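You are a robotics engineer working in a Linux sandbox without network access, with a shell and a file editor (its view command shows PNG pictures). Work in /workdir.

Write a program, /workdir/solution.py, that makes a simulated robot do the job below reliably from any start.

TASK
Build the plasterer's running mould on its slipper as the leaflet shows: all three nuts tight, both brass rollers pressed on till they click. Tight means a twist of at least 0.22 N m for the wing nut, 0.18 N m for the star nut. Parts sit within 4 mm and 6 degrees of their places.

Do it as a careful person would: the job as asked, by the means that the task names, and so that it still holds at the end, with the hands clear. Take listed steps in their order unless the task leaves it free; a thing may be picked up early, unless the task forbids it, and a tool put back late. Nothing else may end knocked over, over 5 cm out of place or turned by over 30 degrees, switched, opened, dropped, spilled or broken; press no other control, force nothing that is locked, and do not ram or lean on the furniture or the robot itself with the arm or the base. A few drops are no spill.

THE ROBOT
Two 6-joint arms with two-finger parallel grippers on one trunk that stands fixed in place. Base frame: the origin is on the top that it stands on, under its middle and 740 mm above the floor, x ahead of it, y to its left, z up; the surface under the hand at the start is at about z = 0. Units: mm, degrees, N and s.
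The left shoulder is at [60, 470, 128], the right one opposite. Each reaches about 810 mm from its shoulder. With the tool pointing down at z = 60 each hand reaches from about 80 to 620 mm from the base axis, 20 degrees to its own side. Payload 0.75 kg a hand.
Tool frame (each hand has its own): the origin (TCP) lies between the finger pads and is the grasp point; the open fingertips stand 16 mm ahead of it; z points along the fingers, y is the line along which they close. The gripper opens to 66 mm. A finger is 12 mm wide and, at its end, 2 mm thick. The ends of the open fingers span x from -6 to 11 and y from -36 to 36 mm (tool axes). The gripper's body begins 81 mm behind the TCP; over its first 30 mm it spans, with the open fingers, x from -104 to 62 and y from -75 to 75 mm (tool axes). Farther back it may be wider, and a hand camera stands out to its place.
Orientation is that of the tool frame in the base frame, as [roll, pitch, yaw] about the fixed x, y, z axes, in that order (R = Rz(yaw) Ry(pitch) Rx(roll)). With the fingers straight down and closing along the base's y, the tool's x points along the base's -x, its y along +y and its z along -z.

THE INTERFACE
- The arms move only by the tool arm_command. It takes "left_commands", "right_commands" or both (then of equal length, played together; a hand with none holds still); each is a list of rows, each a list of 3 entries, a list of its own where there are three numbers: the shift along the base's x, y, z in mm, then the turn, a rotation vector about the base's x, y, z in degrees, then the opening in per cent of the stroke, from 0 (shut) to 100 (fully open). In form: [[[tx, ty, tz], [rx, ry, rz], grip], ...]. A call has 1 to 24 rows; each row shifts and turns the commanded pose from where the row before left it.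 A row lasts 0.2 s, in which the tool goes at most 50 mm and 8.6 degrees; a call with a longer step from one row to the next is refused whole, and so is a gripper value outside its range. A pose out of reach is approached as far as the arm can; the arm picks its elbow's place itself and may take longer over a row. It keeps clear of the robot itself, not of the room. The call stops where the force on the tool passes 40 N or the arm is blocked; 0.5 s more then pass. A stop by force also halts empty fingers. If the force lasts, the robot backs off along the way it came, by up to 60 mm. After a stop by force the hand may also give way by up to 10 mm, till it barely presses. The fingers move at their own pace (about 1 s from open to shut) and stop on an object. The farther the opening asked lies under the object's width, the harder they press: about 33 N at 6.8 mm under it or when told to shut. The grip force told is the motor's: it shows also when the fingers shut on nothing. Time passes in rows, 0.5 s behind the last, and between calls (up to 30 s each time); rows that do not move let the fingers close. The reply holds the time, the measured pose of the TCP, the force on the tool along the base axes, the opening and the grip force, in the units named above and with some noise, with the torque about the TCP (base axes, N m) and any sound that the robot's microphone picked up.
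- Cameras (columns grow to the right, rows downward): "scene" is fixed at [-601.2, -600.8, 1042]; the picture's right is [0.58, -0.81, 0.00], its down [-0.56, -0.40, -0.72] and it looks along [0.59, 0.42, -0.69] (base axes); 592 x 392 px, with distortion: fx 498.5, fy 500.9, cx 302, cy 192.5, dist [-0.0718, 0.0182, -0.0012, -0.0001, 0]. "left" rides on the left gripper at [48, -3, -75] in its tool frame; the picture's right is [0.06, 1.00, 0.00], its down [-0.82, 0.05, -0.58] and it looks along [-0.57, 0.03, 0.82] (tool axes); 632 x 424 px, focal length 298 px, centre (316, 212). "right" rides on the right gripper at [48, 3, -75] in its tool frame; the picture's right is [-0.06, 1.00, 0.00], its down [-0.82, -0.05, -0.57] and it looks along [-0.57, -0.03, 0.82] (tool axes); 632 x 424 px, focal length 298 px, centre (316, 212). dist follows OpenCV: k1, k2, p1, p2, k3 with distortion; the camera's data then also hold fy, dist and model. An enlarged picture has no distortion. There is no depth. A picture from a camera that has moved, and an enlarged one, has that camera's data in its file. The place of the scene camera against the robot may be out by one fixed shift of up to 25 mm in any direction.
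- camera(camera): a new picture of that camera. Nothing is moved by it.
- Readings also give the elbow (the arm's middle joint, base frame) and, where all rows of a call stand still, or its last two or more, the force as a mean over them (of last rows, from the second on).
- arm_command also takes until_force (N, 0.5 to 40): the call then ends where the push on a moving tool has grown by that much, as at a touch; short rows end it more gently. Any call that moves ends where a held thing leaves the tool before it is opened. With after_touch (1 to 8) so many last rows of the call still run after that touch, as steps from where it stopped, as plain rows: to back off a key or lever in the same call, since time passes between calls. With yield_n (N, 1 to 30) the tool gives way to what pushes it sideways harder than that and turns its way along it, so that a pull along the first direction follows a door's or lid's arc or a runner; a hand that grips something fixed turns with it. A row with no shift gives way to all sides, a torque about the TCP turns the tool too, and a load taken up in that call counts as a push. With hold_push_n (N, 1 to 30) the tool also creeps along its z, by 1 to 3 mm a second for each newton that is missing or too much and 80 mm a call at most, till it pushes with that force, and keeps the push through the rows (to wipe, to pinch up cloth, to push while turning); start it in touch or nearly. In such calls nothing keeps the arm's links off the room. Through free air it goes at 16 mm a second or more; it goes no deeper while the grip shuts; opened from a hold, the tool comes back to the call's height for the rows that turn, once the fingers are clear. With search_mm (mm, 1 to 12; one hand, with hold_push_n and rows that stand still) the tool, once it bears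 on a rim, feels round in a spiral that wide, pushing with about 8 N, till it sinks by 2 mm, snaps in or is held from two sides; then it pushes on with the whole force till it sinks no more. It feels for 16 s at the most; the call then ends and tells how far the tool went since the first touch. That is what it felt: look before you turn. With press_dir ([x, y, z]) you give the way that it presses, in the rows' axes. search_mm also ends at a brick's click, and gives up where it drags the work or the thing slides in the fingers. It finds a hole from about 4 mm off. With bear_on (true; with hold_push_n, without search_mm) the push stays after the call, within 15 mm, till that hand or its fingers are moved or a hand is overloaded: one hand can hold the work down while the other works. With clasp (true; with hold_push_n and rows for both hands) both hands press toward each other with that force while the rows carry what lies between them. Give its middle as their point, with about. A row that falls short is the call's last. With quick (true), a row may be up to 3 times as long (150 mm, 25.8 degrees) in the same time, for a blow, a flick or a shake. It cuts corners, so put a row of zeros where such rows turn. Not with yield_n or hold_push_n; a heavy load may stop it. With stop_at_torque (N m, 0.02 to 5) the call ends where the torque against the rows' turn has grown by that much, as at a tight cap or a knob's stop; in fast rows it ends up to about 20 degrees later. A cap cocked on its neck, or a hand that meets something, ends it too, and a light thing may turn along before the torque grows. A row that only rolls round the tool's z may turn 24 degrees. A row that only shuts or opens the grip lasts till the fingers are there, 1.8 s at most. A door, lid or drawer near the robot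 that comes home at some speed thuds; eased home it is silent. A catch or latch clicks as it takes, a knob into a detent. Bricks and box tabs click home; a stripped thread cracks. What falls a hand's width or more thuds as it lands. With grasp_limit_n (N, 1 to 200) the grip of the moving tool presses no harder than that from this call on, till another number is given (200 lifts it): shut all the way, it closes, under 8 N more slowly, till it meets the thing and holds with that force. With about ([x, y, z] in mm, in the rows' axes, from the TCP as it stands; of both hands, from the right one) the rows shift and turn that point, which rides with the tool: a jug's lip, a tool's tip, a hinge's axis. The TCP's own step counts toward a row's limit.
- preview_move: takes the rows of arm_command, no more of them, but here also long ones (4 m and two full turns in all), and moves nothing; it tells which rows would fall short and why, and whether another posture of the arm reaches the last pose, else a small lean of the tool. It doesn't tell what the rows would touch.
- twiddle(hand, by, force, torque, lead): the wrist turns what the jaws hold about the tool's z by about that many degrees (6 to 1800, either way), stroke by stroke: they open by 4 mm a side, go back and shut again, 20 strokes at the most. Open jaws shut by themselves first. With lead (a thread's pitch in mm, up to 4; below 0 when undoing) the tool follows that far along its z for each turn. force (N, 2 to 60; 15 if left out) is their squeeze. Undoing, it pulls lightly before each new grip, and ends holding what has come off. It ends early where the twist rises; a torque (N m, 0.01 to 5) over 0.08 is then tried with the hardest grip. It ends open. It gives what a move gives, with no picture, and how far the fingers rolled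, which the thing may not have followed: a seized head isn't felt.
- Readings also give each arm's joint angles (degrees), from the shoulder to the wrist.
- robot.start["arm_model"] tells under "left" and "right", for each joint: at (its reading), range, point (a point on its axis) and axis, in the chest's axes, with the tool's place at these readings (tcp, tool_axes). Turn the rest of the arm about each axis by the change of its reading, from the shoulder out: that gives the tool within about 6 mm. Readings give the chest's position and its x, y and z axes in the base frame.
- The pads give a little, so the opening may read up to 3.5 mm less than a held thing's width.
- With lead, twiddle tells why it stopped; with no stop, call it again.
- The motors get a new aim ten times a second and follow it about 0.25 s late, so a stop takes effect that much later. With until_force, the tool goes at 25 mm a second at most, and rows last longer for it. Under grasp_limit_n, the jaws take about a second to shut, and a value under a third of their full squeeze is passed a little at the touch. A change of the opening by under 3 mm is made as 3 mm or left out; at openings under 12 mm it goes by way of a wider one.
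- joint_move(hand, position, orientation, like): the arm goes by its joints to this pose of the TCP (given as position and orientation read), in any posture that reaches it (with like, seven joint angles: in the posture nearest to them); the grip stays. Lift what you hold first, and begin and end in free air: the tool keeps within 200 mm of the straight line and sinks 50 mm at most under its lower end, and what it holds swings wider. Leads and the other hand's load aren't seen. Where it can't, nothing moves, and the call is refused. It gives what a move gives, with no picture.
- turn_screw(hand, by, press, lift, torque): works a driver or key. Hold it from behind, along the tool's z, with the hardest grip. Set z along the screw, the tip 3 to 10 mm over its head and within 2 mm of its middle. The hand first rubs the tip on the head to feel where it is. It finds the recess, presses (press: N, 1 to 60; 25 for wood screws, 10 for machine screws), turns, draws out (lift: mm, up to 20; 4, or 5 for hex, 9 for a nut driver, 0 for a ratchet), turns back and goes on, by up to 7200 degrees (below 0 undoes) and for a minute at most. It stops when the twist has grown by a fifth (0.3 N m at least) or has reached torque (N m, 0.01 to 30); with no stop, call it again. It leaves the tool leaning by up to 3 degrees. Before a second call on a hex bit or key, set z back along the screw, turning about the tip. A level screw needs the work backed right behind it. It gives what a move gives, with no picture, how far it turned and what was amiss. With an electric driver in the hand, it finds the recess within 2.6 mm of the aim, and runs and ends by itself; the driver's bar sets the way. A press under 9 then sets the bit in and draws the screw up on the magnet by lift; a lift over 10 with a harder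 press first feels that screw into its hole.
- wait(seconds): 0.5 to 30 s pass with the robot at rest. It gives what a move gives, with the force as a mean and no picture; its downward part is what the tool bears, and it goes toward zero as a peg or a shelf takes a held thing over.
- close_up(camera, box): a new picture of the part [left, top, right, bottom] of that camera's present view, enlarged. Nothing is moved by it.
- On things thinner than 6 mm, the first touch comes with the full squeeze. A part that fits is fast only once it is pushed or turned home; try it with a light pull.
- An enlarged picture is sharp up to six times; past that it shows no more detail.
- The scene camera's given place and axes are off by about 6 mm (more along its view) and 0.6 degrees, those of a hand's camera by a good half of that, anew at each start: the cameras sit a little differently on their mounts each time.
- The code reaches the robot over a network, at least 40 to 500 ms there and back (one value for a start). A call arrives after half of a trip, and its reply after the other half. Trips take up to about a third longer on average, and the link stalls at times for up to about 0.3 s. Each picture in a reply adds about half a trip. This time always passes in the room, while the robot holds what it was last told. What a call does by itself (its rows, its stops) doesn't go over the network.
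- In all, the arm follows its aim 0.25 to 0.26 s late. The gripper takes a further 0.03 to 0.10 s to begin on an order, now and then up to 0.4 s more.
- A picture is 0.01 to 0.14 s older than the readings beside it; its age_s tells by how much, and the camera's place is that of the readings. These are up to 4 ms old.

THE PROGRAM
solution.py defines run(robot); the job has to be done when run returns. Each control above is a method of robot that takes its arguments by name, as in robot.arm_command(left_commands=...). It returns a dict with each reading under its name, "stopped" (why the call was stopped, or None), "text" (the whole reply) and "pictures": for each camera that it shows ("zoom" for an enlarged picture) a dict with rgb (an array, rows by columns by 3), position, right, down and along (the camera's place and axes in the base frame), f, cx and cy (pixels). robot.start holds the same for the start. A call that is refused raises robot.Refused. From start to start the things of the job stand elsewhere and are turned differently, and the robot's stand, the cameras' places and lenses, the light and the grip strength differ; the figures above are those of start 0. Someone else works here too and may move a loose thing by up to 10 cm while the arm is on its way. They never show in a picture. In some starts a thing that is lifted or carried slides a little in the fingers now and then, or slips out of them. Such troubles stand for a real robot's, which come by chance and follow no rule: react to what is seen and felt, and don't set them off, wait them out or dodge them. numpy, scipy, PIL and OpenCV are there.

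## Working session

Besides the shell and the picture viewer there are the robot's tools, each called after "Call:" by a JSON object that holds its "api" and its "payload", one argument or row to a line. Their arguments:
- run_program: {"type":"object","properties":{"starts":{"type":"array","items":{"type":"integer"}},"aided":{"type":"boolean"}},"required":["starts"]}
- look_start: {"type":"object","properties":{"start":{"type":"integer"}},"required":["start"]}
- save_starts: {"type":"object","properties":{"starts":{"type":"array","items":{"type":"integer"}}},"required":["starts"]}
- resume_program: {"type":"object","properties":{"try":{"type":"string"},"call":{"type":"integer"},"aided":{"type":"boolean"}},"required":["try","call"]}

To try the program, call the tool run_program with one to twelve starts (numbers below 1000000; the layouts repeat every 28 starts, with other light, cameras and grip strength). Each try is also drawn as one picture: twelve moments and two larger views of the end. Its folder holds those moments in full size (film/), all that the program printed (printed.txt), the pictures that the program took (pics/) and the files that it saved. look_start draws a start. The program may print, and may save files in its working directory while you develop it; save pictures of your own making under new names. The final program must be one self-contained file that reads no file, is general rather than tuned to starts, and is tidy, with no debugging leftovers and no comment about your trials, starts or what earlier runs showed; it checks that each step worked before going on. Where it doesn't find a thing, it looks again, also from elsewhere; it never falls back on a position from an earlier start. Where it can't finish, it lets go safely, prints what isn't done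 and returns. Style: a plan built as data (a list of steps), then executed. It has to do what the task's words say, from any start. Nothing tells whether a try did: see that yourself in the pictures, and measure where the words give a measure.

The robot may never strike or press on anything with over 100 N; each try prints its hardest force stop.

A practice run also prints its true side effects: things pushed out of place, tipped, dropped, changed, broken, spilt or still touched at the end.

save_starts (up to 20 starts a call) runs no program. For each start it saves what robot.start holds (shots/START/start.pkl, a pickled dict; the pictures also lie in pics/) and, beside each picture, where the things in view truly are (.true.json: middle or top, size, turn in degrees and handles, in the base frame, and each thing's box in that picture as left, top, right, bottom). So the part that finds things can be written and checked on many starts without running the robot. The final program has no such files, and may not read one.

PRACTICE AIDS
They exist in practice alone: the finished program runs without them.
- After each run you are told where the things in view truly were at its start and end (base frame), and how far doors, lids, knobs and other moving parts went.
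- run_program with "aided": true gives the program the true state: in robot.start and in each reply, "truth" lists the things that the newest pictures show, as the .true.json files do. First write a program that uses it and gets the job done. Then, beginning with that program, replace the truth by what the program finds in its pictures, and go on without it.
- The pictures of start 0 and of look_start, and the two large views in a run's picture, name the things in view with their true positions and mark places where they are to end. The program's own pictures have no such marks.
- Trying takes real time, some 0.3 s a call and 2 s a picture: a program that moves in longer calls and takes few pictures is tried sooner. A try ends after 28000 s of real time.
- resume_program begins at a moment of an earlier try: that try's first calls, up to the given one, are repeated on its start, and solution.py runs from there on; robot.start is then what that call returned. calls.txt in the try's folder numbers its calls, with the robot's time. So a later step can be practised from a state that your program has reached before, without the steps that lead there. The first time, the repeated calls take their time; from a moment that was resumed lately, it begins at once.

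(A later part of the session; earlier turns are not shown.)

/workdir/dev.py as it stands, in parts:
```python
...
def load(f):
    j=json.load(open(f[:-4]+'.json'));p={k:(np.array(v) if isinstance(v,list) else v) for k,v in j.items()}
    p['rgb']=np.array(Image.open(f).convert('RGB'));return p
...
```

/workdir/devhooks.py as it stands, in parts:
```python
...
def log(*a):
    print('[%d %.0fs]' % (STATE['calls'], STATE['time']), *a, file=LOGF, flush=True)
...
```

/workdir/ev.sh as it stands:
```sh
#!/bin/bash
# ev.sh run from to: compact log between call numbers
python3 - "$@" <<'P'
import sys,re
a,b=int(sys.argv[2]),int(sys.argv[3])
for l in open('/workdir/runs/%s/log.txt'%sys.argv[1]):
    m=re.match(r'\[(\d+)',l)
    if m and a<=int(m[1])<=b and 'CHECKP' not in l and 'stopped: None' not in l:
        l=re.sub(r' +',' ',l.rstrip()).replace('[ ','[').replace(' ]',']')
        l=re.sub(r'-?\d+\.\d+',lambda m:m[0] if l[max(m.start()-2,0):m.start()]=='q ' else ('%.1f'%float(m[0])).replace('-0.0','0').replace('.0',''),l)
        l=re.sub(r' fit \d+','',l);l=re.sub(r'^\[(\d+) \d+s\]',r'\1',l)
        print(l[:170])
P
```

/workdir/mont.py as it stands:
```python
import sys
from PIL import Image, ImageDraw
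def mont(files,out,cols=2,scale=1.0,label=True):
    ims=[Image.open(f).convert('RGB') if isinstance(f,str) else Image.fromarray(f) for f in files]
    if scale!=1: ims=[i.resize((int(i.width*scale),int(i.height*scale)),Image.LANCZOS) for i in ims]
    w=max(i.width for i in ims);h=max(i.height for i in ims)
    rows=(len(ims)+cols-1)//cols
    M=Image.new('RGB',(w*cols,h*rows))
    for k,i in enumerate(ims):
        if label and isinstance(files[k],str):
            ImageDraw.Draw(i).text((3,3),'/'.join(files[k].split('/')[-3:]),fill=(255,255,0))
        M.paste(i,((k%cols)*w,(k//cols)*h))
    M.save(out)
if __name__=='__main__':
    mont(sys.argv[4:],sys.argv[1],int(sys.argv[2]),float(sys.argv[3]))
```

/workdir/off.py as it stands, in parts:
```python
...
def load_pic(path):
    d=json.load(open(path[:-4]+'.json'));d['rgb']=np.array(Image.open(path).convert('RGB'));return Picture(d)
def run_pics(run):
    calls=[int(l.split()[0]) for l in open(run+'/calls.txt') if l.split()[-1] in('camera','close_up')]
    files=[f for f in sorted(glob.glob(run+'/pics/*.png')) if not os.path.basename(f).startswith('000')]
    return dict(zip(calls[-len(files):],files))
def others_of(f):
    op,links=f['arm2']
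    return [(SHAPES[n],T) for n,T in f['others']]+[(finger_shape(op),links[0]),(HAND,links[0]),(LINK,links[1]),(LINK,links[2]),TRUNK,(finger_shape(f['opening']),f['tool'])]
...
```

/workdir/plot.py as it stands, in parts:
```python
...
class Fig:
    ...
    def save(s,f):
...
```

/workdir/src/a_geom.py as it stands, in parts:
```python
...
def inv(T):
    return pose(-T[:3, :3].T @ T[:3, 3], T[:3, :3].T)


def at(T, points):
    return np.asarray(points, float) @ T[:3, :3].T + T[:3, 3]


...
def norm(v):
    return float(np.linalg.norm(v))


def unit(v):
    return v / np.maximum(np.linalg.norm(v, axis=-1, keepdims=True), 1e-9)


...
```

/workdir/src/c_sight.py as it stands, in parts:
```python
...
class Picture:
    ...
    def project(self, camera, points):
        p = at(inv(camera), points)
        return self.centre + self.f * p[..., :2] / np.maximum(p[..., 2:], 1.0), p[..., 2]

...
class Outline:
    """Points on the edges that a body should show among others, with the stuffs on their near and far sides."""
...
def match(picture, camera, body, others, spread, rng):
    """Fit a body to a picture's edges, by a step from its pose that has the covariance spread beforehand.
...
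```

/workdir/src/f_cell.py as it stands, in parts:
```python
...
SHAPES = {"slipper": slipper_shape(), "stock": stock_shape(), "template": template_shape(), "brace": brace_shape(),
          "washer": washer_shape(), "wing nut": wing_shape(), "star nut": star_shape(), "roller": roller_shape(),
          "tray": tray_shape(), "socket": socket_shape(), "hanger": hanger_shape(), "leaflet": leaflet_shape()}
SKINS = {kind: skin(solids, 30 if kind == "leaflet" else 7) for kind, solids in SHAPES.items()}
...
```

View /workdir/m.png

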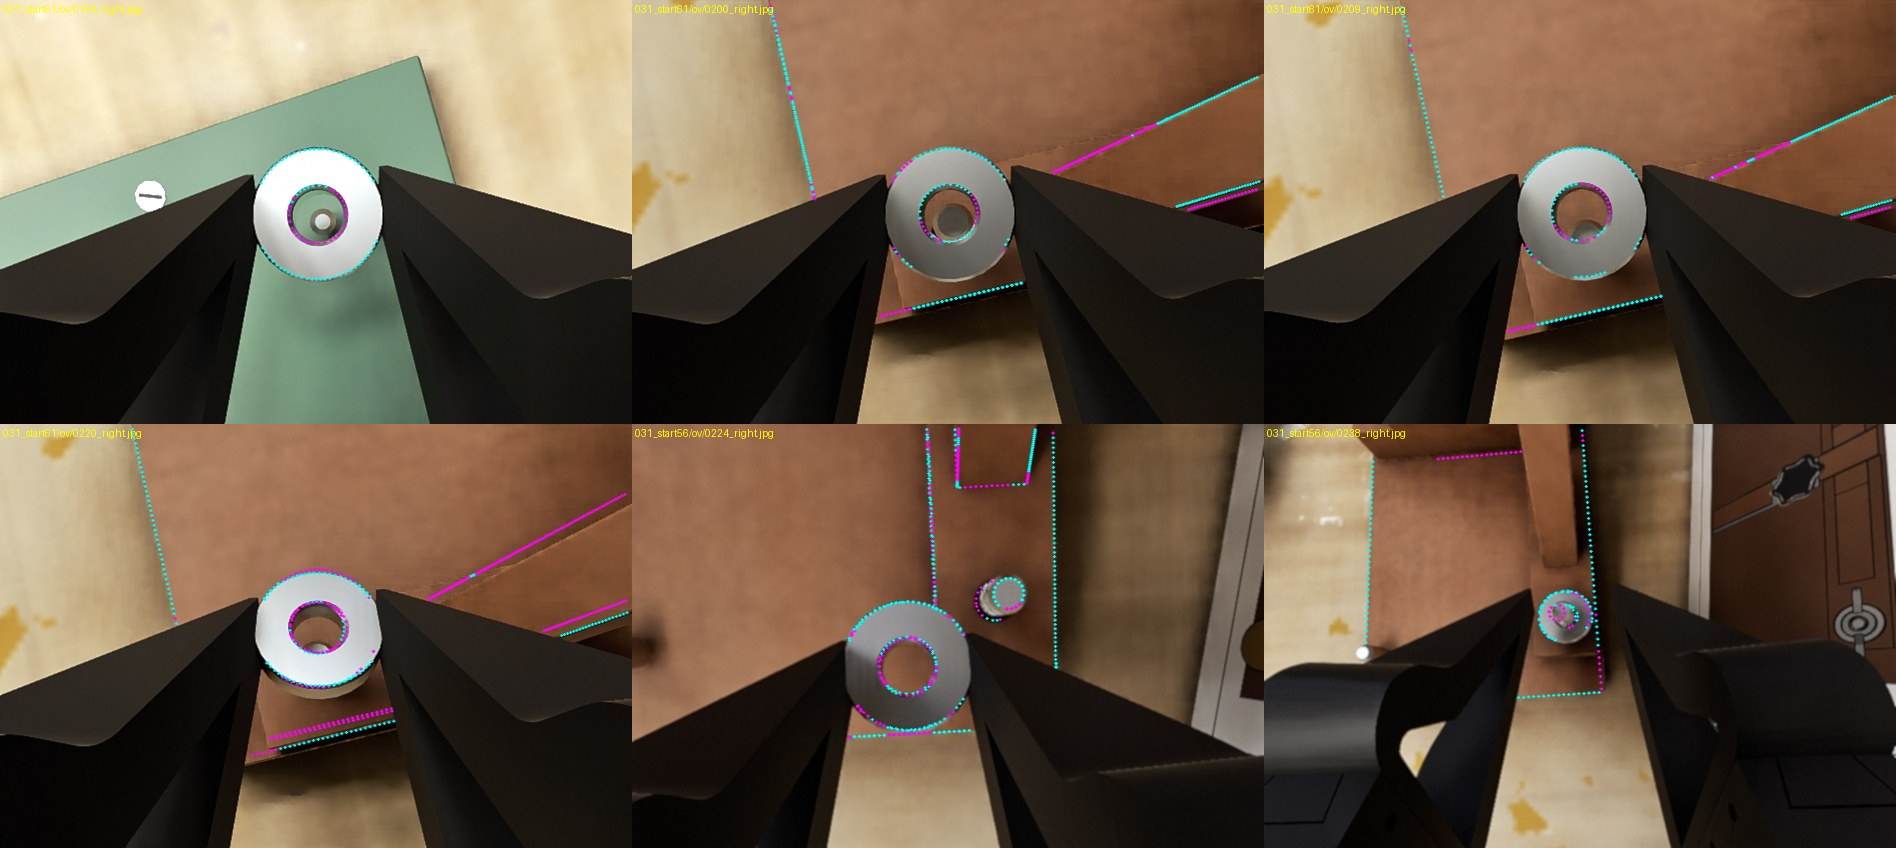

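```bash
cd /workdir && cat > ins.py <<'E'
# each put: the steps of the parent in the last look, where it stalled. ins.py runprefix [kind]
import sys,re,glob
import numpy as np
rows=[]
for run in sorted(glob.glob('/workdir/runs/%s*'%sys.argv[1])):
    fits=[];kind=None;cur=None
    for l in open(run+'/log.txt'):
        m=re.match(r'\[(\d+).*fit (\d+) (\w+) (.*) q ([\d.]+) n (\d+) step \[(.*?)\] sd \[(.*?)\]',l)
        if m: fits.append((int(m[2]),m[3],m[4],float(m[5]),np.array(m[7].split(),float)))
        m=re.match(r'\[(\d+).*\] (move|shift \w+) ([a-z ]+?) (cost|\[)',l)
        if m: kind=m[3]+('' if m[2]=='move' else '>');n=0
        m=re.match(r'\[(\d+).*(aligned|lower) \[(.*?)\]',l)
        if m:
            v=np.array(m[3].split(),float)
            if m[2]=='aligned':
                n+=1;S=[f for f in fits if f[0]==fits[-1][0] and f[2]=='slipper'][:1]
                cur=[kind,run[-2:],m[1],fits[-1][1][0],n,'S q%.2f %s'%(S[0][3],np.round(S[0][4][[0,1,2]],1)) if S else '-',np.round(v[:3],1),[]];rows.append(cur)
            else: cur[-1].append(v)
for r in sorted(rows,key=lambda r:r[0]):
    if len(sys.argv)<3 or r[0] in sys.argv[2:]: print(*r[:-1],'->',np.round(r[-1][-1][:3],1),len(r[-1]))
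E
python3 ins.py 031 washer "wing nut" stock| sed 's/  */ /g'
```

```text
stock 56 120 l 1 S q0.98 [-0. 0. -0.3] [ 0.3 0.3 20.6] -> [-0.4 -0.6 0.6] 4
stock 57 119 l 1 S q0.96 [-0. -0.1 0. ] [-0.1 -0.1 20.8] -> [ 1. -0.1 -1.5] 4
stock 58 104 l 1 S q0.98 [ 0. 0.1 -0. ] [ 0.4 -0.5 20.1] -> [ 1. 0.4 -0.6] 4
stock 59 173 l 1 S q0.99 [ 0. -0.1 -0. ] [ 0.2 0.7 20.9] -> [-0.2 -0. -0.2] 5
stock 60 193 l 1 S q0.99 [-0.4 0.3 -0.1] [-0.4 0.2 20.7] -> [ 1.2 0. 15.8] 2
stock 60 205 l 2 S q0.98 [0.4 0. 0.2] [-1.1 0.4 21.9] -> [ 0.2 0.6 16.1] 2
stock 60 211 l 3 S q0.98 [-0.4 -0.1 -0.2] [-0.4 -0.2 21.2] -> [ 1.4 0.2 16. ] 2
stock 60 230 l 4 S q0.99 [-0.3 0.3 -0.3] [-0.1 -0.3 19.7] -> [ 3.1 0.3 15.3] 2
stock 60 241 l 5 S q0.97 [ 0.4 -0.4 0.5] [ 0. -0.1 20.6] -> [ 1.6 -1. 15.1] 2
stock 60 253 l 6 S q0.99 [-0. 0.2 0.5] [ 1.4 -1.9 20.5] -> [ 0.2 -0.2 15. ] 2
stock 60 266 l 7 - [ 0.2 -0.1 21.7] -> [-0.1 -1.2 -0.1] 4
stock 60 299 l 1 S q0.99 [ 0.2 -0.1 -0.3] [ 0. 1.2 20.1] -> [1.4 0.3 0.3] 4
stock 61 108 l 1 S q0.96 [-0.1 0.1 -0.2] [ 0.6 -0.2 22.3] -> [ 0.9 -0. -1.3] 5
stock 62 100 l 1 S q0.97 [-0.1 -0. -0.4] [-0. -0.2 21.7] -> [ 0.2 1. -0.4] 4
stock 63 131 l 1 S q0.99 [ 0.1 0.2 -0.1] [ 0.4 0.3 20.5] -> [-0.1 0.3 -0.3] 4
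washer 56 229 r 1 S q0.97 [-0.2 0.1 0. ] [ 0.1 -0.2 22.3] -> [-0.8 -0.7 2.8] 6
washer 56 294 l 1 S q0.99 [0.3 0. 0.2] [-0.2 -0. 21.9] -> [0.3 0.1 1. ] 5
washer 57 225 r 1 - [ 0.1 -0.5 22.2] -> [-0.2 0.4 -0.4] 4
washer 57 284 l 1 S q0.97 [ 0. -0. 0.] [-0. 0.3 22.3] -> [ 0.2 -0. 0.7] 6
washer 58 196 r 1 S q0.99 [ 0. -0.1 0. ] [-0.2 0.2 22.2] -> [0.4 0.3 0.1] 4
washer 58 285 l 1 S q0.92 [ 0.2 -0.2 -0.1] [ 0.2 -0.2 22.1] -> [ 0.2 -0.1 -0. ] 4
washer 59 276 r 1 - [-0. 0.1 21.8] -> [ 0. -0.7 0.1] 4
washer 59 361 l 1 S q0.96 [-0.2 0.1 -0.1] [ 0.3 -0.1 22.8] -> [-0.7 -0.2 -0.4] 4
washer 60 397 r 1 S q0.70 [-0.3 -0.4 0.1] [-0.1 -0. 22.5] -> [0.1 0.2 0.7] 4
washer 60 499 l 1 S q0.80 [-0. -0.2 -0. ] [-0.3 0.4 21.7] -> [ 0.8 0.2 -0.4] 4
washer 61 205 r 1 S q0.84 [-1.7 0.2 -0.4] [-0.2 -0.1 22.1] -> [ 0.1 0.4 18.9] 2
washer 61 216 r 2 S q0.88 [ 0.2 -0.3 0.1] [-0.2 -0.4 22.3] -> [ 0.4 1.1 16.7] 2
washer 61 227 r 3 S q0.89 [-0.6 -0. 0. ] [-0.2 -0.4 21.5] -> [0.2 0.3 2.4] 5
washer 61 298 l 1 S q0.90 [0.1 0.1 0.1] [-0.2 -0.4 21.5] -> [-0.2 -0.9 -0.3] 4
washer 62 209 r 1 S q0.83 [ 0.6 0.2 -0. ] [ 0.5 0.3 22. ] -> [0.2 0.4 1.5] 5
washer 63 271 r 1 S q0.96 [-0.2 0.2 -0.2] [ 0.2 -0.2 22.5] -> [-0.7 -0.2 17. ] 2
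washer 63 283 r 2 S q0.96 [ 0. -0. -0.] [ 0.8 -1.2 22.1] -> [-3.3 -0.2 8. ] 7
washer 63 367 l 1 S q0.98 [-0. 0.2 0. ] [-0.3 0.5 22.6] -> [ 1.4 0.4 -0.4] 5
wing nut 56 329 r 1 S q0.30 [-0. 0.3 0. ] [-0.4 0. 8.9] -> [-0.6 -0.1 0.9] 3
wing nut 56 520 l 1 S q1.00 [-0. 0. 0.] [0.2 0.1 9.3] -> [0.2 0.1 0.3] 2
wing nut 57 317 r 1 S q0.84 [0.2 0.2 0. ] [-0.4 -0.3 9.4] -> [-1. -0.4 7.4] 2
wing nut 57 323 r 2 S q0.87 [ 0.2 0. -0. ] [ 0.3 -0.2 9.5] -> [0.4 0.8 1.7] 4
wing nut 57 522 l 1 S q1.00 [-0.1 -0.1 -0.1] [-0. -0.2 10.2] -> [ 0.2 0.5 -0.2] 2
wing nut 58 318 r 1 S q1.00 [-0. 0.1 -0.1] [0.4 0.1 9.2] -> [ 0.3 -0.7 1.5] 2
wing nut 58 512 l 1 S q1.00 [-0.1 -0.1 -0.1] [-0.1 0.5 9.4] -> [-0.1 0.5 1.2] 3
wing nut 59 395 r 1 - [ 0.3 -0.1 10.1] -> [0.1 0.3 1. ] 3
wing nut 59 591 l 1 S q1.00 [-0.1 0. 0. ] [-0.3 0.4 9.5] -> [0.6 0.1 0.3] 2
wing nut 60 532 r 1 S q0.84 [-0. 0. 0.2] [ 0.6 -0. 9.2] -> [ 0.4 -2.1 7.6] 2
wing nut 60 540 r 2 S q0.91 [-0. 0.7 -0.1] [-0. 0.2 9.4] -> [ 0.5 -1.8 7.1] 2
wing nut 60 550 r 3 S q1.00 [-0.3 0. 0.1] [-0.4 0.2 9.1] -> [0.1 0.2 6.2] 2
wing nut 60 562 r 4 S q0.97 [-0. 0. -0.1] [0.2 0.1 9.7] -> [-0.2 -0.6 6.5] 2
wing nut 60 572 r 5 S q0.95 [-0.3 -0. 0.2] [-0.2 0.1 9.4] -> [-0.6 -0.3 6.2] 2
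wing nut 60 584 r 6 S q0.95 [ 0.1 0. -0.1] [-0.9 -0.1 9.7] -> [-0.2 -0.2 6.6] 2
wing nut 60 596 r 7 - [0.4 0.8 2.6] -> [ 1.4 -2.4 1.2] 2
wing nut 60 622 r 1 - [0.2 0.3 9.8] -> [-0.2 0.9 1.5] 3
wing nut 60 821 l 1 S q0.94 [0.2 0.2 0.2] [-0.6 0.3 10.8] -> [-1.3 -2.1 7.4] 2
wing nut 60 829 l 2 S q0.96 [ 0.4 -0.2 0.1] [-0.6 0.1 9.3] -> [-1.5 -0.3 6.3] 2
wing nut 60 835 l 3 S q0.99 [-0.1 0.4 0.2] [-0.2 -0.4 9. ] -> [-0.3 -1.1 5.5] 2
wing nut 60 850 l 4 S q0.76 [-0.3 -0. -0.2] [-0.3 -0.4 9.9] -> [ 0.3 -0.8 6.2] 2
wing nut 60 856 l 5 S q0.64 [-0.3 0.1 -0.1] [ 0.2 -0.2 9.8] -> [0. 1. 0.4] 2
wing nut 61 329 r 1 S q1.00 [ 0.1 -0.2 0.1] [ 0.1 -0. 8.9] -> [-0.1 -0.2 2.8] 2
wing nut 61 532 l 1 S q0.99 [-0. 0.1 0.1] [0.3 0.1 8.8] -> [-0.2 0.1 -0.7] 2
wing nut 63 401 r 1 S q1.00 [ 0. 0.2 -0.2] [0.2 0.1 9.8] -> [0.4 0.2 1.7] 2
wing nut 63 607 l 1 S q1.00 [ 0. -0. 0.1] [ 0.3 -0.2 9.5] -> [-2.3 -1.3 7. ] 2
wing nut 63 615 l 2 S q1.00 [-0.1 0.2 0.1] [-0.3 -0.2 9.9] -> [-0.7 0.3 6.2] 2
wing nut 63 621 l 3 S q0.94 [ 0.5 -0.4 -0.1] [-0.1 0.4 9.8] -> [0.4 0.8 1.4] 4
```

```bash
cd /workdir && ./ev.sh 031_start60 172 262 | grep -v " brace q\| slipper q" | cut -c1-120 | head -50; python3 mont.py m.png 3 1 runs/031_start60/ov/{0181,0184,0187,0197,0261}_left.jpg
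```

```text
174 left stock q 1.00 n 217 step [0.4 0.1 0.4 0 0.1 0] sd [0.5 0.5 1 0.2 0.2 0.2]
178 left stock q 0.96 n 235 step [0.4 0.1 0.3 0 0 0.1] sd [0.5 0.5 0.8 0.2 0.2 0.1]
180 off [-0.5 -0.7 0.9 0.1 -0.1 0.1] False
183 left stock q 0.94 n 229 step [2.1 -0.9 -0.1 -0.4 -0.6 0.1] sd [5.7 2.9 1.5 1.5 3. 2.]
183 in hand stock True 17.6 [1.4 0.1 -0.7 -0.4 0.6 0]
186 left stock q 0.95 n 128 step [0 0 0.1 0 0 0] sd [0.7 1.2 0.8 0.5 0.3 0.1]
187 left stock q 0.96 n 128 step [0 0. 0.1 0. 0. 0] sd [0.5 0.7 0.7 0.3 0.2 0.1]
189 left stock q 0.98 n 128 step [-0.1 0 0 0 0 0] sd [0.5 0.6 0.6 0.3 0.2 0.1]
193 aligned [-0.4 0.2 20.7 0 0.1 0.2]
194 lower [0 0.3 16.3 -0.1 0.2 0.1]
195 lower [1.2 0 15.8 -0.3 0.1 0.3]
197 left stock q 0.97 n 129 step [-0.7 0.2 -0.1 0.1 0.6 -0.1] sd [0.6 0.7 0.8 1 1 0.5]
205 aligned [-1.1 0.4 21.9 0.1 0.1 -0.1]
206 lower [0.4 1 16.3 0.3 -0.1 -0.1]
207 lower [0.1 0.7 16.1 -0.1 0.1 0]
209 left stock q 0.98 n 129 step [-0.9 0.3 0.1 0.1 0.3 0.1] sd [0.8 0.8 0.8 1 1 0.5]
211 aligned [-0.4 -0.2 21.1 0 0.2 0.2]
212 lower [-0.1 0.8 16.5 0.1 0.1 0]
213 lower [1.4 0.2 16 -0.2 -0.2 0]
214 TROUBLE the stock doesn't go on
219 left stock q 0.95 n 130 step [-1 0.1 0. 0.1 0.7 -0.1] sd [0.8 0.8 0.8 1 1 0.5]
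220 left stock q 0.95 n 130 step [-0.5 0.1 0.1 0 0.2 0] sd [0.6 0.7 0.7 0.3 0.2 0.1]
222 left stock q 0.95 n 132 step [-0.3 0 0.1 0 0.1 0] sd [0.5 0.6 0.6 0.3 0.2 0.1]
230 aligned [-0.1 -0.3 19.7 -0.1 0. -0.1]
231 lower [3.1 0.4 15.3 -0.3 -0.1 0.1]
232 lower [3.1 0.3 15.3 -0.3 -0.1 0.1]
234 left stock q 0.87 n 133 step [-0.5 -0.1 0.1 -0.1 0.6 -0.1] sd [0.7 0.7 0.8 1 1 0.5]
241 aligned [0.1 -0.1 20.6 0 -0.1 0]
242 lower [0.1 -0.5 15.5 -0.1 -0.1 0.]
243 lower [1.6 -1 15.1 -0.3 -0.1 0]
245 left stock q 0.80 n 132 step [-0.4 0.1 0 0.1 0.4 -0.1] sd [0.8 0.8 0.8 1 1 0.5]
253 aligned [1.4 -1.9 20.5 -0.3 -0.3 0.1]
254 lower [0.2 0.1 15.1 0 -0.1 -0.2]
255 lower [0.2 -0.2 15 -0.1 -0.1 -0.3]
256 TROUBLE the stock doesn't go on
261 left socket q 1.00 n 73 step [2 -0.3 0.6 0 -0.1 0.1] sd [1.1 1.1 1.1 0.2 0.2 0.7]
261 left stock q 0.76 n 237 step [-0.7 0 -0.1 -0.1 -0.5 -0.4] sd [0.9 0.8 0.8 1.1 1 0.5]
261 left stock q 1.00 n 240 step [-5.2 0.5 1.7 0.2 1.8 0.1] sd [2.2 2.2 2.2 6.1 6.1 6]
262 left socket q 1.00 n 74 step [0.1 0 0.2 -0. 0 -0.] sd [0.5 0.3 1.1 0.2 0.2 0.2]
262 left stock q 1.00 n 232 step [-0.2 0.1 0.2 0 0.1 0.] sd [0.5 1.2 0.7 0.6 0.2 0.1]Traceback (most recent call last):
  File "/workdir/mont.py", line 15, in <module>
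    mont(sys.argv[4:],sys.argv[1],int(sys.argv[2]),float(sys.argv[3]))
    ~~~~^^^^^^^^^^^^^^^^^^^^^^^^^^^^^^^^^^^^^^^^^^^^^^^^^^^^^^^^^^^^^^
  File "/workdir/mont.py", line 4, in mont
    ims=[Image.open(f).convert('RGB') if isinstance(f,str) else Image.fromarray(f) for f in files]
         ~~~~~~~~~~^^^
    fp = builtins.open(filename, "rb")
FileNotFoundError: [Errno 2] No such file or directory: 'runs/031_start60/ov/0181_left.jpg'
```

View /workdir/m.png

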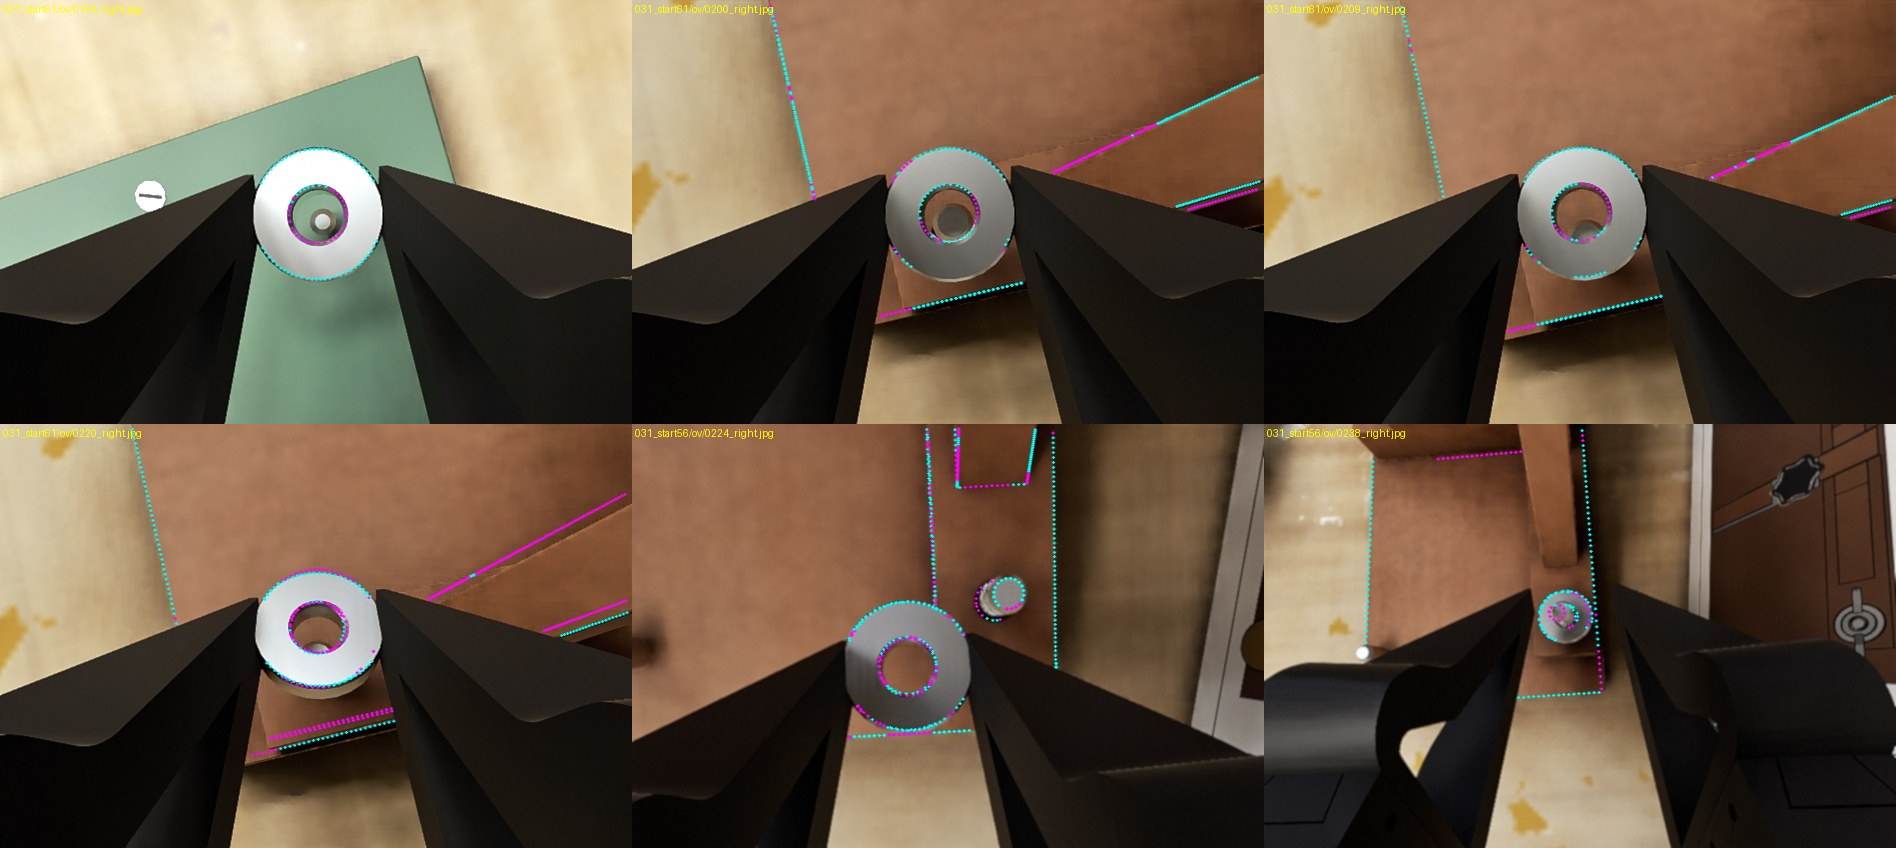

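```bash
cd /workdir && python3 mont.py m.png 3 0.9 runs/031_start60/ov/{0183,0189,0197,0245,0261}_left.jpg runs/031_start61/ov/0104_left.jpg 2>/dev/null || python3 mont.py m.png 3 0.9 runs/031_start60/ov/{0178,0183,0189,0197,0245,0261}_left.jpg; grep "in hand stock" runs/031_*/log.txt
```

```text
runs/031_start56/log.txt:[112 262s] in hand stock True 17.7 [ 1.15 -0.19  2.78 -0.53 -0.27  0.02]
runs/031_start57/log.txt:[110 193s] in hand stock True 17.7 [ 0.84 -0.03 -1.14 -0.4   0.38  0.33]
runs/031_start58/log.txt:[90 183s] in hand stock True 17.6 [ 0.69  0.13 -0.63  0.16  0.42  0.01]
runs/031_start59/log.txt:[159 270s] in hand stock True 17.8 [-0.17 -0.09  1.16 -0.35 -0.2  -0.16]
runs/031_start60/log.txt:[183 327s] in hand stock True 17.6 [ 1.37  0.08 -0.7  -0.4   0.63  0.04]
runs/031_start60/log.txt:[285 421s] in hand stock True 17.6 [ 1.19  0.04 -0.03 -0.4   0.49  0.27]
runs/031_start61/log.txt:[94 184s] in hand stock True 17.8 [ 0.32 -0.02 -0.77 -0.4   0.11 -0.07]
runs/031_start62/log.txt:[92 210s] in hand stock True 17.8 [ 0.05 -0.32  1.14 -0.16 -0.44 -0.13]
runs/031_start63/log.txt:[119 265s] in hand stock True 17.7 [-0.56  0.07  1.71  0.4  -0.03 -0.03]
```

View /workdir/m.png

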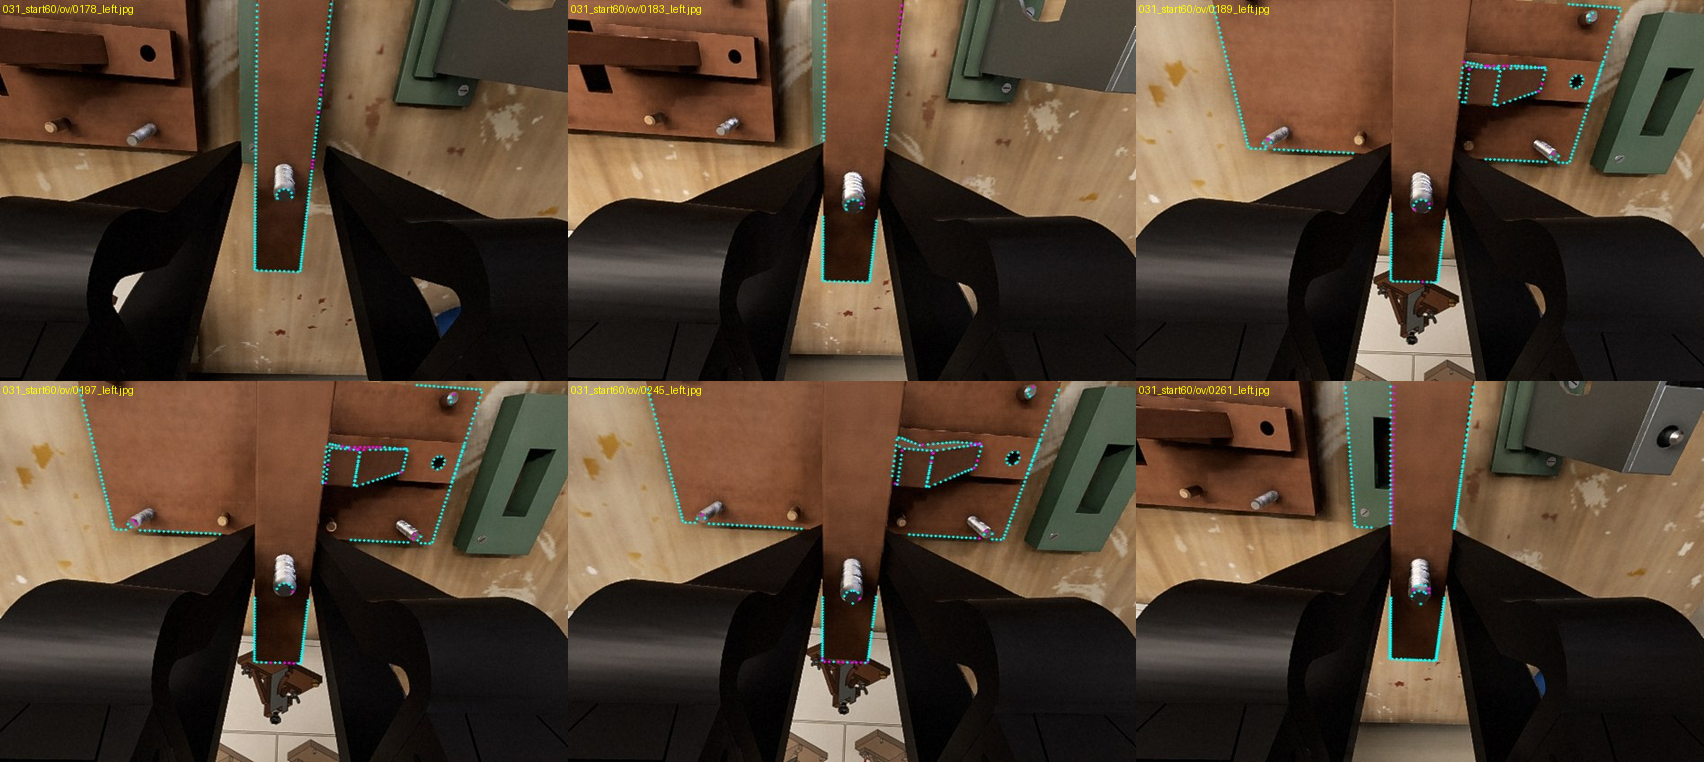

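```bash
cd /workdir && ./ev.sh 031_start60 508 552 | grep -v " brace q\| slipper q\|washer q\|stock q" | cut -c1-120; ls runs/031_start60/ov | awk -F_ '$1>=515 && $1<=590' | tr '\n' ' '
```

```text
509 move wing nut cost 3.2 [-0.3 0.6 19.4 81 140.4 -14.3] 31.3
514 right tray q 0.99 n 183 step [0.6 0.3 0.8 0 -0.1 -0.1] sd [0.9 0.9 0.9 0.2 0.2 0.2]
514 right wing nut q 0.85 n 111 step [-0.2 0.4 0.3 0 0 -0.1] sd [0.5 0.7 1.1 0.2 0.2 0.2]
515 right wing nut q 0.78 n 158 step [-0.4 0.6 0.7 0 0 -0.] sd [0.4 0.7 1.1 0.2 0.1 0.1]
515 right wing nut q 0.76 n 159 step [-0.5 0.8 0.9 0 0.1 0.1] sd [3 3.1 1.1 0.3 0.3 4.]
518 right wing nut q 0.69 n 155 step [-0.3 0.4 0.5 0 0 0] sd [0.5 0.7 0.9 0.2 0.1 0.1]
520 off [0.7 -0.6 1 0.2 0.1 0.1] False
523 right wing nut q 0.77 n 78 step [-0.2 0.2 1.6 0.3 0.8 1.7] sd [0.9 1.4 1.4 2.7 2 1.9]
523 right wing nut q 0.75 n 80 step [-0.6 1.1 2.3 0.6 0.8 2.1] sd [2.2 2.4 2.5 6.6 6.3 6.3]
524 right wing nut q 0.71 n 134 step [-0.8 1.6 1.5 0 0 0.2] sd [0.5 0.9 0.9 0.5 0.6 0.4]
524 right wing nut q 0.74 n 135 step [-1.3 2.9 2.4 1.2 -0.3 1.2] sd [2.1 2.2 2.2 6 6 6]
524 in hand wing nut True 14.8 [-0.6 -0.1 1 0.2 -0.7 1.9]
527 right wing nut q 0.77 n 79 step [-0.1 0 0.1 0.1 0 0.2] sd [0.5 0.9 0.9 0.3 0.4 0.2]
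527 right wing nut q 0.79 n 78 step [-0.4 0.7 0.6 0.4 -0.1 1.2] sd [2 2.2 2.2 6 6 6]
528 right wing nut q 0.73 n 133 step [-0.3 0.5 0.5 0 -0.1 0] sd [0.4 0.8 0.8 0.3 0.3 0.2]
528 right wing nut q 0.77 n 133 step [-0.2 0.6 0.5 -0.1 -0.7 0.8] sd [2 2.2 2.2 6 6 6.]
530 right wing nut q 0.72 n 132 step [-0.3 0.6 0.5 -0. 0 0] sd [0.4 0.8 0.8 0.2 0.3 0.2]
530 right wing nut q 0.77 n 131 step [-0.3 0.7 0.6 0 -0.5 1] sd [2 2.1 2.1 6. 6 6.]
532 aligned [0.6 0 9.2 0 -0.2 0.2]
533 lower [0.4 -1.9 7.5 -0.7 -0.1 0.1]
534 lower [0.4 -2.1 7.6 -0.8 -0.1 0.1]
536 right wing nut q 0.77 n 130 step [-0.1 0.2 0.2 -0.2 -0.4 0.5] sd [0.6 0.9 0.9 1 1 0.5]
536 right wing nut q 0.80 n 131 step [-0.2 0.6 0.5 0 -0.6 0.9] sd [2.1 2.2 2.2 6.1 6.1 6]
540 aligned [0 0.2 9.4 0.2 0.1 0]
541 lower [0.4 -1.4 7.1 -0.1 -0.1 -0.1]
542 lower [0.5 -1.8 7.1 -0.3 -0.1 -0.1]
544 right wing nut q 0.77 n 130 step [-0.1 0.2 0.2 0.1 0 0.3] sd [0.7 0.9 1 1.1 1.1 0.6]
544 right wing nut q 0.80 n 126 step [-0.2 0.4 0.3 0.2 -0.1 0.4] sd [2.1 2.2 2.2 6.1 6.1 6]
550 aligned [-0.4 0.2 9.1 0.1 0.1 0]
551 lower [0.4 0.1 6.6 -0.1 -0.1 0.4]
552 lower [0.1 0.2 6.2 -0.2 0 0.2]
0515_right.jpg 0518_right.jpg 0523_right.jpg 0524_right.jpg 0527_right.jpg 0528_right.jpg 0530_right.jpg 0536_right.jpg 0544_right.jpg 0558_right.jpg 0559_right.jpg 0561_right.jpg 0566_right.jpg 0576_right.jpg 
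```

```bash
cd /workdir && python3 mont.py m.png 3 1 runs/031_start60/ov/{0518,0524,0528,0544}_right.jpg $(ls runs/031_start60/ov/*left.jpg | awk -F/ '$4>="0817" && $4<="0826"' | head -2); ./ev.sh 031_start60 790 826 | grep -v " brace q\| slipper q\|washer q\|stock q" | cut -c1-120 | head -24
```

```text
790 right wing nut q 0.75 n 99 step [-0.5 -0.2 2.1 0 0 0.5] sd [1 1 1.4 0.1 0.1 2.]
790 right wing nut q 0.75 n 99 step [-0.5 -0.2 2.1 0 -0.1 0.5] sd [3.2 3.2 1.4 0.3 0.3 4.5]
791 right wing nut q 0.71 n 167 step [0.2 0.2 2.4 -0. 0 -0.1] sd [0.2 0.2 1.4 0.1 0.1 0.3]
791 right wing nut q 0.70 n 167 step [0.2 0.1 2.4 -0. -0.1 -0.3] sd [3 3 1.4 0.3 0.3 4]
791 move wing nut cost 2.6 [-0.7 -3.8 17.6 -135.9 -114 -4.7] 28
796 left wing nut q 0.95 n 89 step [0.3 0.7 2.5 0 0 0] sd [0.2 0.5 1.3 0.1 0.1 0.2]
797 left wing nut q 0.88 n 181 step [0.2 1 3.1 0 0 0] sd [0.2 0.4 1.3 0.1 0.1 0.2]
800 left wing nut q 0.95 n 183 step [0.4 0.7 1.5 0 0 0] sd [0.3 0.5 1.1 0.1 0.1 0.2]
803 off [0.6 -0.8 -1.3 0.3 0.2 0.1] False
806 left wing nut q 0.87 n 131 step [0.1 0.9 1.5 -0.6 0.2 -0.5] sd [0.7 1.3 1.5 3 1.6 2.]
807 left wing nut q 0.66 n 168 step [-0.1 0 -0.5 0.2 -0.1 -0.4] sd [0.2 0.7 1.3 0.8 0.5 0.2]
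807 left wing nut q 0.95 n 201 step [0.1 2.2 1.7 5.9 -0.2 -1.6] sd [2 2.1 2.4 6.1 6 6.]
807 in hand wing nut True 15.1 [-2 0.3 2.6 -0.8 -5.4 -2.2]
810 left wing nut q 0.21 n 117 step [-0.1 -0.7 -2.5 0.2 0 0] sd [0.2 0.7 1.3 0.6 0.3 0.2]
810 left wing nut q 0.89 n 112 step [0.3 1.4 0 1.2 -1.1 -8.6] sd [2 2.1 2.4 6 6 6.]
811 left wing nut q 0.92 n 148 step [0.1 -0.4 -0.5 -0.5 0.5 0.2] sd [0.2 0.9 1.4 0.8 0.6 0.3]
813 left wing nut q 0.88 n 130 step [0.1 -0.5 -0.8 -0.2 0.2 0.1] sd [0.2 0.7 1.1 0.5 0.3 0.1]
821 aligned [-0.6 0.3 10.8 -0.1 0.1 0.1]
822 lower [-0.9 -1.7 7.4 -0.3 0.3 -0.]
823 lower [-1.3 -2.1 7.4 -0.3 0.4 -0.1]
825 left wing nut q 0.76 n 156 step [0 -0.8 -0.4 0.9 -1 0.] sd [0.5 0.8 1.2 1.1 1 0.5]
825 left wing nut q 0.94 n 144 step [0.1 -0.3 -1.1 8.6 -1.3 0.1] sd [2.1 2.1 2.3 6.1 6.1 6]
```

View /workdir/m.png

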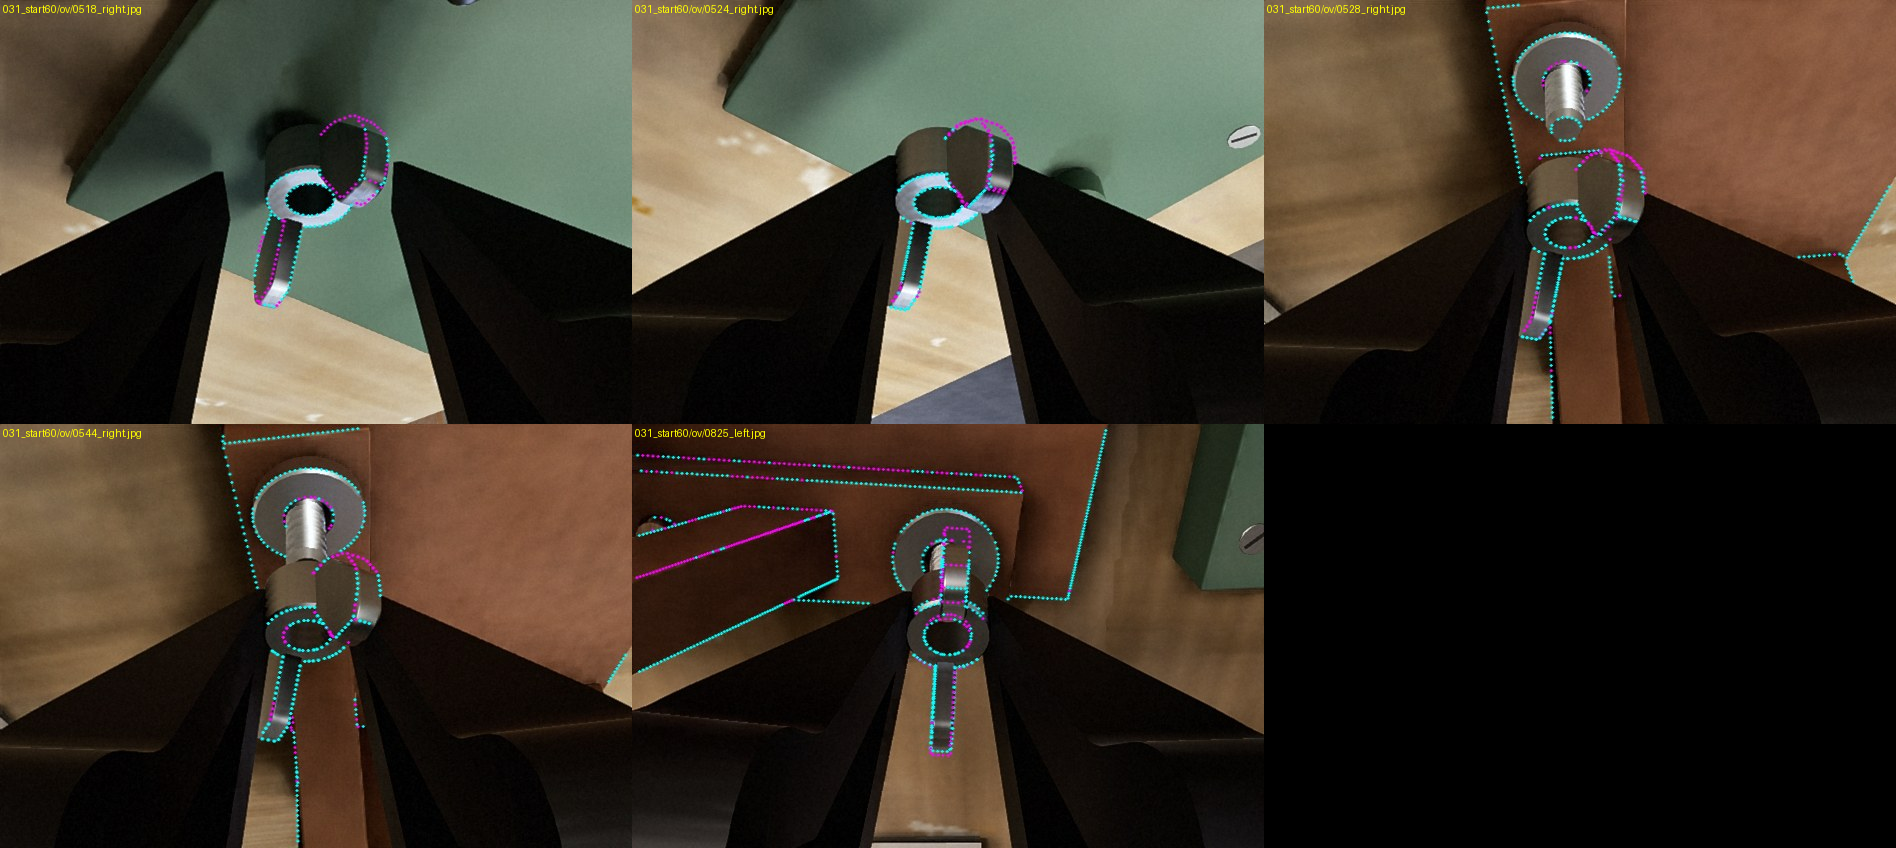

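```bash
cd /workdir && cat sf.py; cat > t26.py <<'E'
# crops of a kind from many views: t26.py kind mode
exec(open('off.py').read())
kind=sys.argv[1];rows=[]
for run in sorted(glob.glob('runs/031_*')):
    F=pickle.load(open(run+'/fits.pkl','rb'));P=run_pics(run)
    for f in F:
        if f['kind']==kind and f['pic'] in P and f['q']>.6:
            e=at(inv(f['T']),f['cam'][:3,3]);d=json.load(open(P[f['pic']][:-4]+'.json'))
            rows.append((d['f']/norm(e),unit(e),P[f['pic']],f))
key={'side':lambda r:r[0]*abs(r[1][0])**3,'end':lambda r:r[0]*abs(r[1][1])**3,'top':lambda r:r[0]*abs(r[1][2])**6,'low':lambda r:r[0]*(1-r[1][2])**2}[sys.argv[2]]
rows.sort(key=key,reverse=True);ims=[];seen=[]
for s,e,p,f in rows:
    if any(p[:16]==q[:16] and e@u>.99 for q,u in seen): continue
    seen.append((p,e));pic=load_pic(p);c=pic.project(f['cam'],at(f['T'],SKINS[kind].mean(0)))[0];R=np.ptp(SKINS[kind],axis=0).max()*.65*s;k=230/R
    M=np.array([[k,0,230-k*c[0]],[0,k,230-k*c[1]]]);im=cv2.warpAffine(pic.rgb,M,(460,460),flags=cv2.INTER_CUBIC)
    im=np.uint8(255*(im/255.)**.7)
    o=Outline(pic,f['cam'],(SHAPES[kind],f['T']),others_of(f),5)
    for q in o.pixels: cv2.circle(im,tuple(int(v) for v in np.round((M@np.r_[q,1])*8)),8,(255,0,255),-1,cv2.LINE_AA,3)
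    ims.append(im);print(p,e,'%.1f'%s)
    if len(ims)==8: break
Image.fromarray(np.vstack([np.hstack((ims+[0*ims[0]]*4)[k:k+4]) for k in range(0,len(ims),4)])).save('m.png')
E
python3 t26.py "wing nut" side
```

```text
# sf.py kind fn 'params' runs... : coordinate search on shape parameters
exec(open('off.py').read())
import inspect
kind,fn,names=sys.argv[1],globals()[sys.argv[2]],sys.argv[3].split()
par={k:v.default for k,v in inspect.signature(fn).parameters.items()};D=[]
for run in sys.argv[4:]:
    run='runs/'+run;F=pickle.load(open(run+'/fits.pkl','rb'));P=run_pics(run);seen=set()
    for f in F[::-1]:
        if f['kind']==kind and f['pic'] in P and f['pic'] not in seen and f['q']>.45:
            seen.add(f['pic']);pic=load_pic(P[f['pic']])
            if pic.f/norm(f['T'][:3,3]-f['cam'][:3,3])>2.5: D.append((f,pic,others_of(f)))
D=D[::max(1,len(D)//12)]
def score(par,show=False):
    sh=fn(**par);out=[];zs=[];ims=[]
    for f,pic,o in D:
        m=match(pic,f['cam'],(sh,f['T']),o,np.diag(np.square([.3,.3,.3,.2,.2,.3]))+np.outer(*[np.r_[unit(at(inv(f['T']),f['cam'][:3,3]))*1.0,0,0,0]]*2),np.random.default_rng(0))
        if m is None: continue
        T=f['T']@nudge(m.step);e=Outline(pic,f['cam'],(sh,T),o,3);off,w=find_edges(pic,e,5);sc=pic.f/np.median(e.depth)
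        out.append((np.mean(np.minimum(w,.6)/.6*np.exp(-(off/sc/.3)**2)),m.quality,m.step[2]))
        if show:
            c=pic.project(f['cam'],at(T,np.mean([s.middle for s in sh],0)))[0];k=5/sc;ims.append(cv2.warpAffine(overlay(pic,f['cam'],(sh,T),o),np.array([[k,0,125-k*c[0]],[0,k,125-k*c[1]]]),(250,250)))
    if show: ims=(ims+[0*ims[0]]*10)[:10];Image.fromarray(np.vstack([np.hstack(ims[:5]),np.hstack(ims[5:])])).save('v/a.png')
    return np.mean(out,0)
best=score(par);print(len(D),best)
for d in (.8,.4,.2):
    for n in names:
        for sg in (1,-1):
            for _ in range(3):
                p={**par,n:round(par[n]+sg*d,2)};s=score(p)
                if s[0]>best[0]+.002: best,par=s,p
                else: break
    print(best,{n:par[n] for n in names},flush=True)
score(par,True)
runs/031_start63/pics/845_zoom.png [-0.6   0.26  0.75] 4.8
runs/031_start60/pics/080_zoom.png [-0.64  0.08  0.76] 3.4
runs/031_start63/pics/059_zoom.png [0.7  0.5  0.51] 2.3
runs/031_start56/pics/042_zoom.png [-0.67 -0.47  0.58] 2.7
runs/031_start63/pics/930_zoom.png [-0.55  0.41  0.73] 4.2
runs/031_start60/pics/834_zoom.png [-0.58 -0.31  0.75] 3.5
runs/031_start56/pics/586_zoom.png [-0.51  0.22  0.83] 4.7
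runs/031_start57/pics/013_zoom.png [ 0.54 -0.15  0.83] 3.9
```

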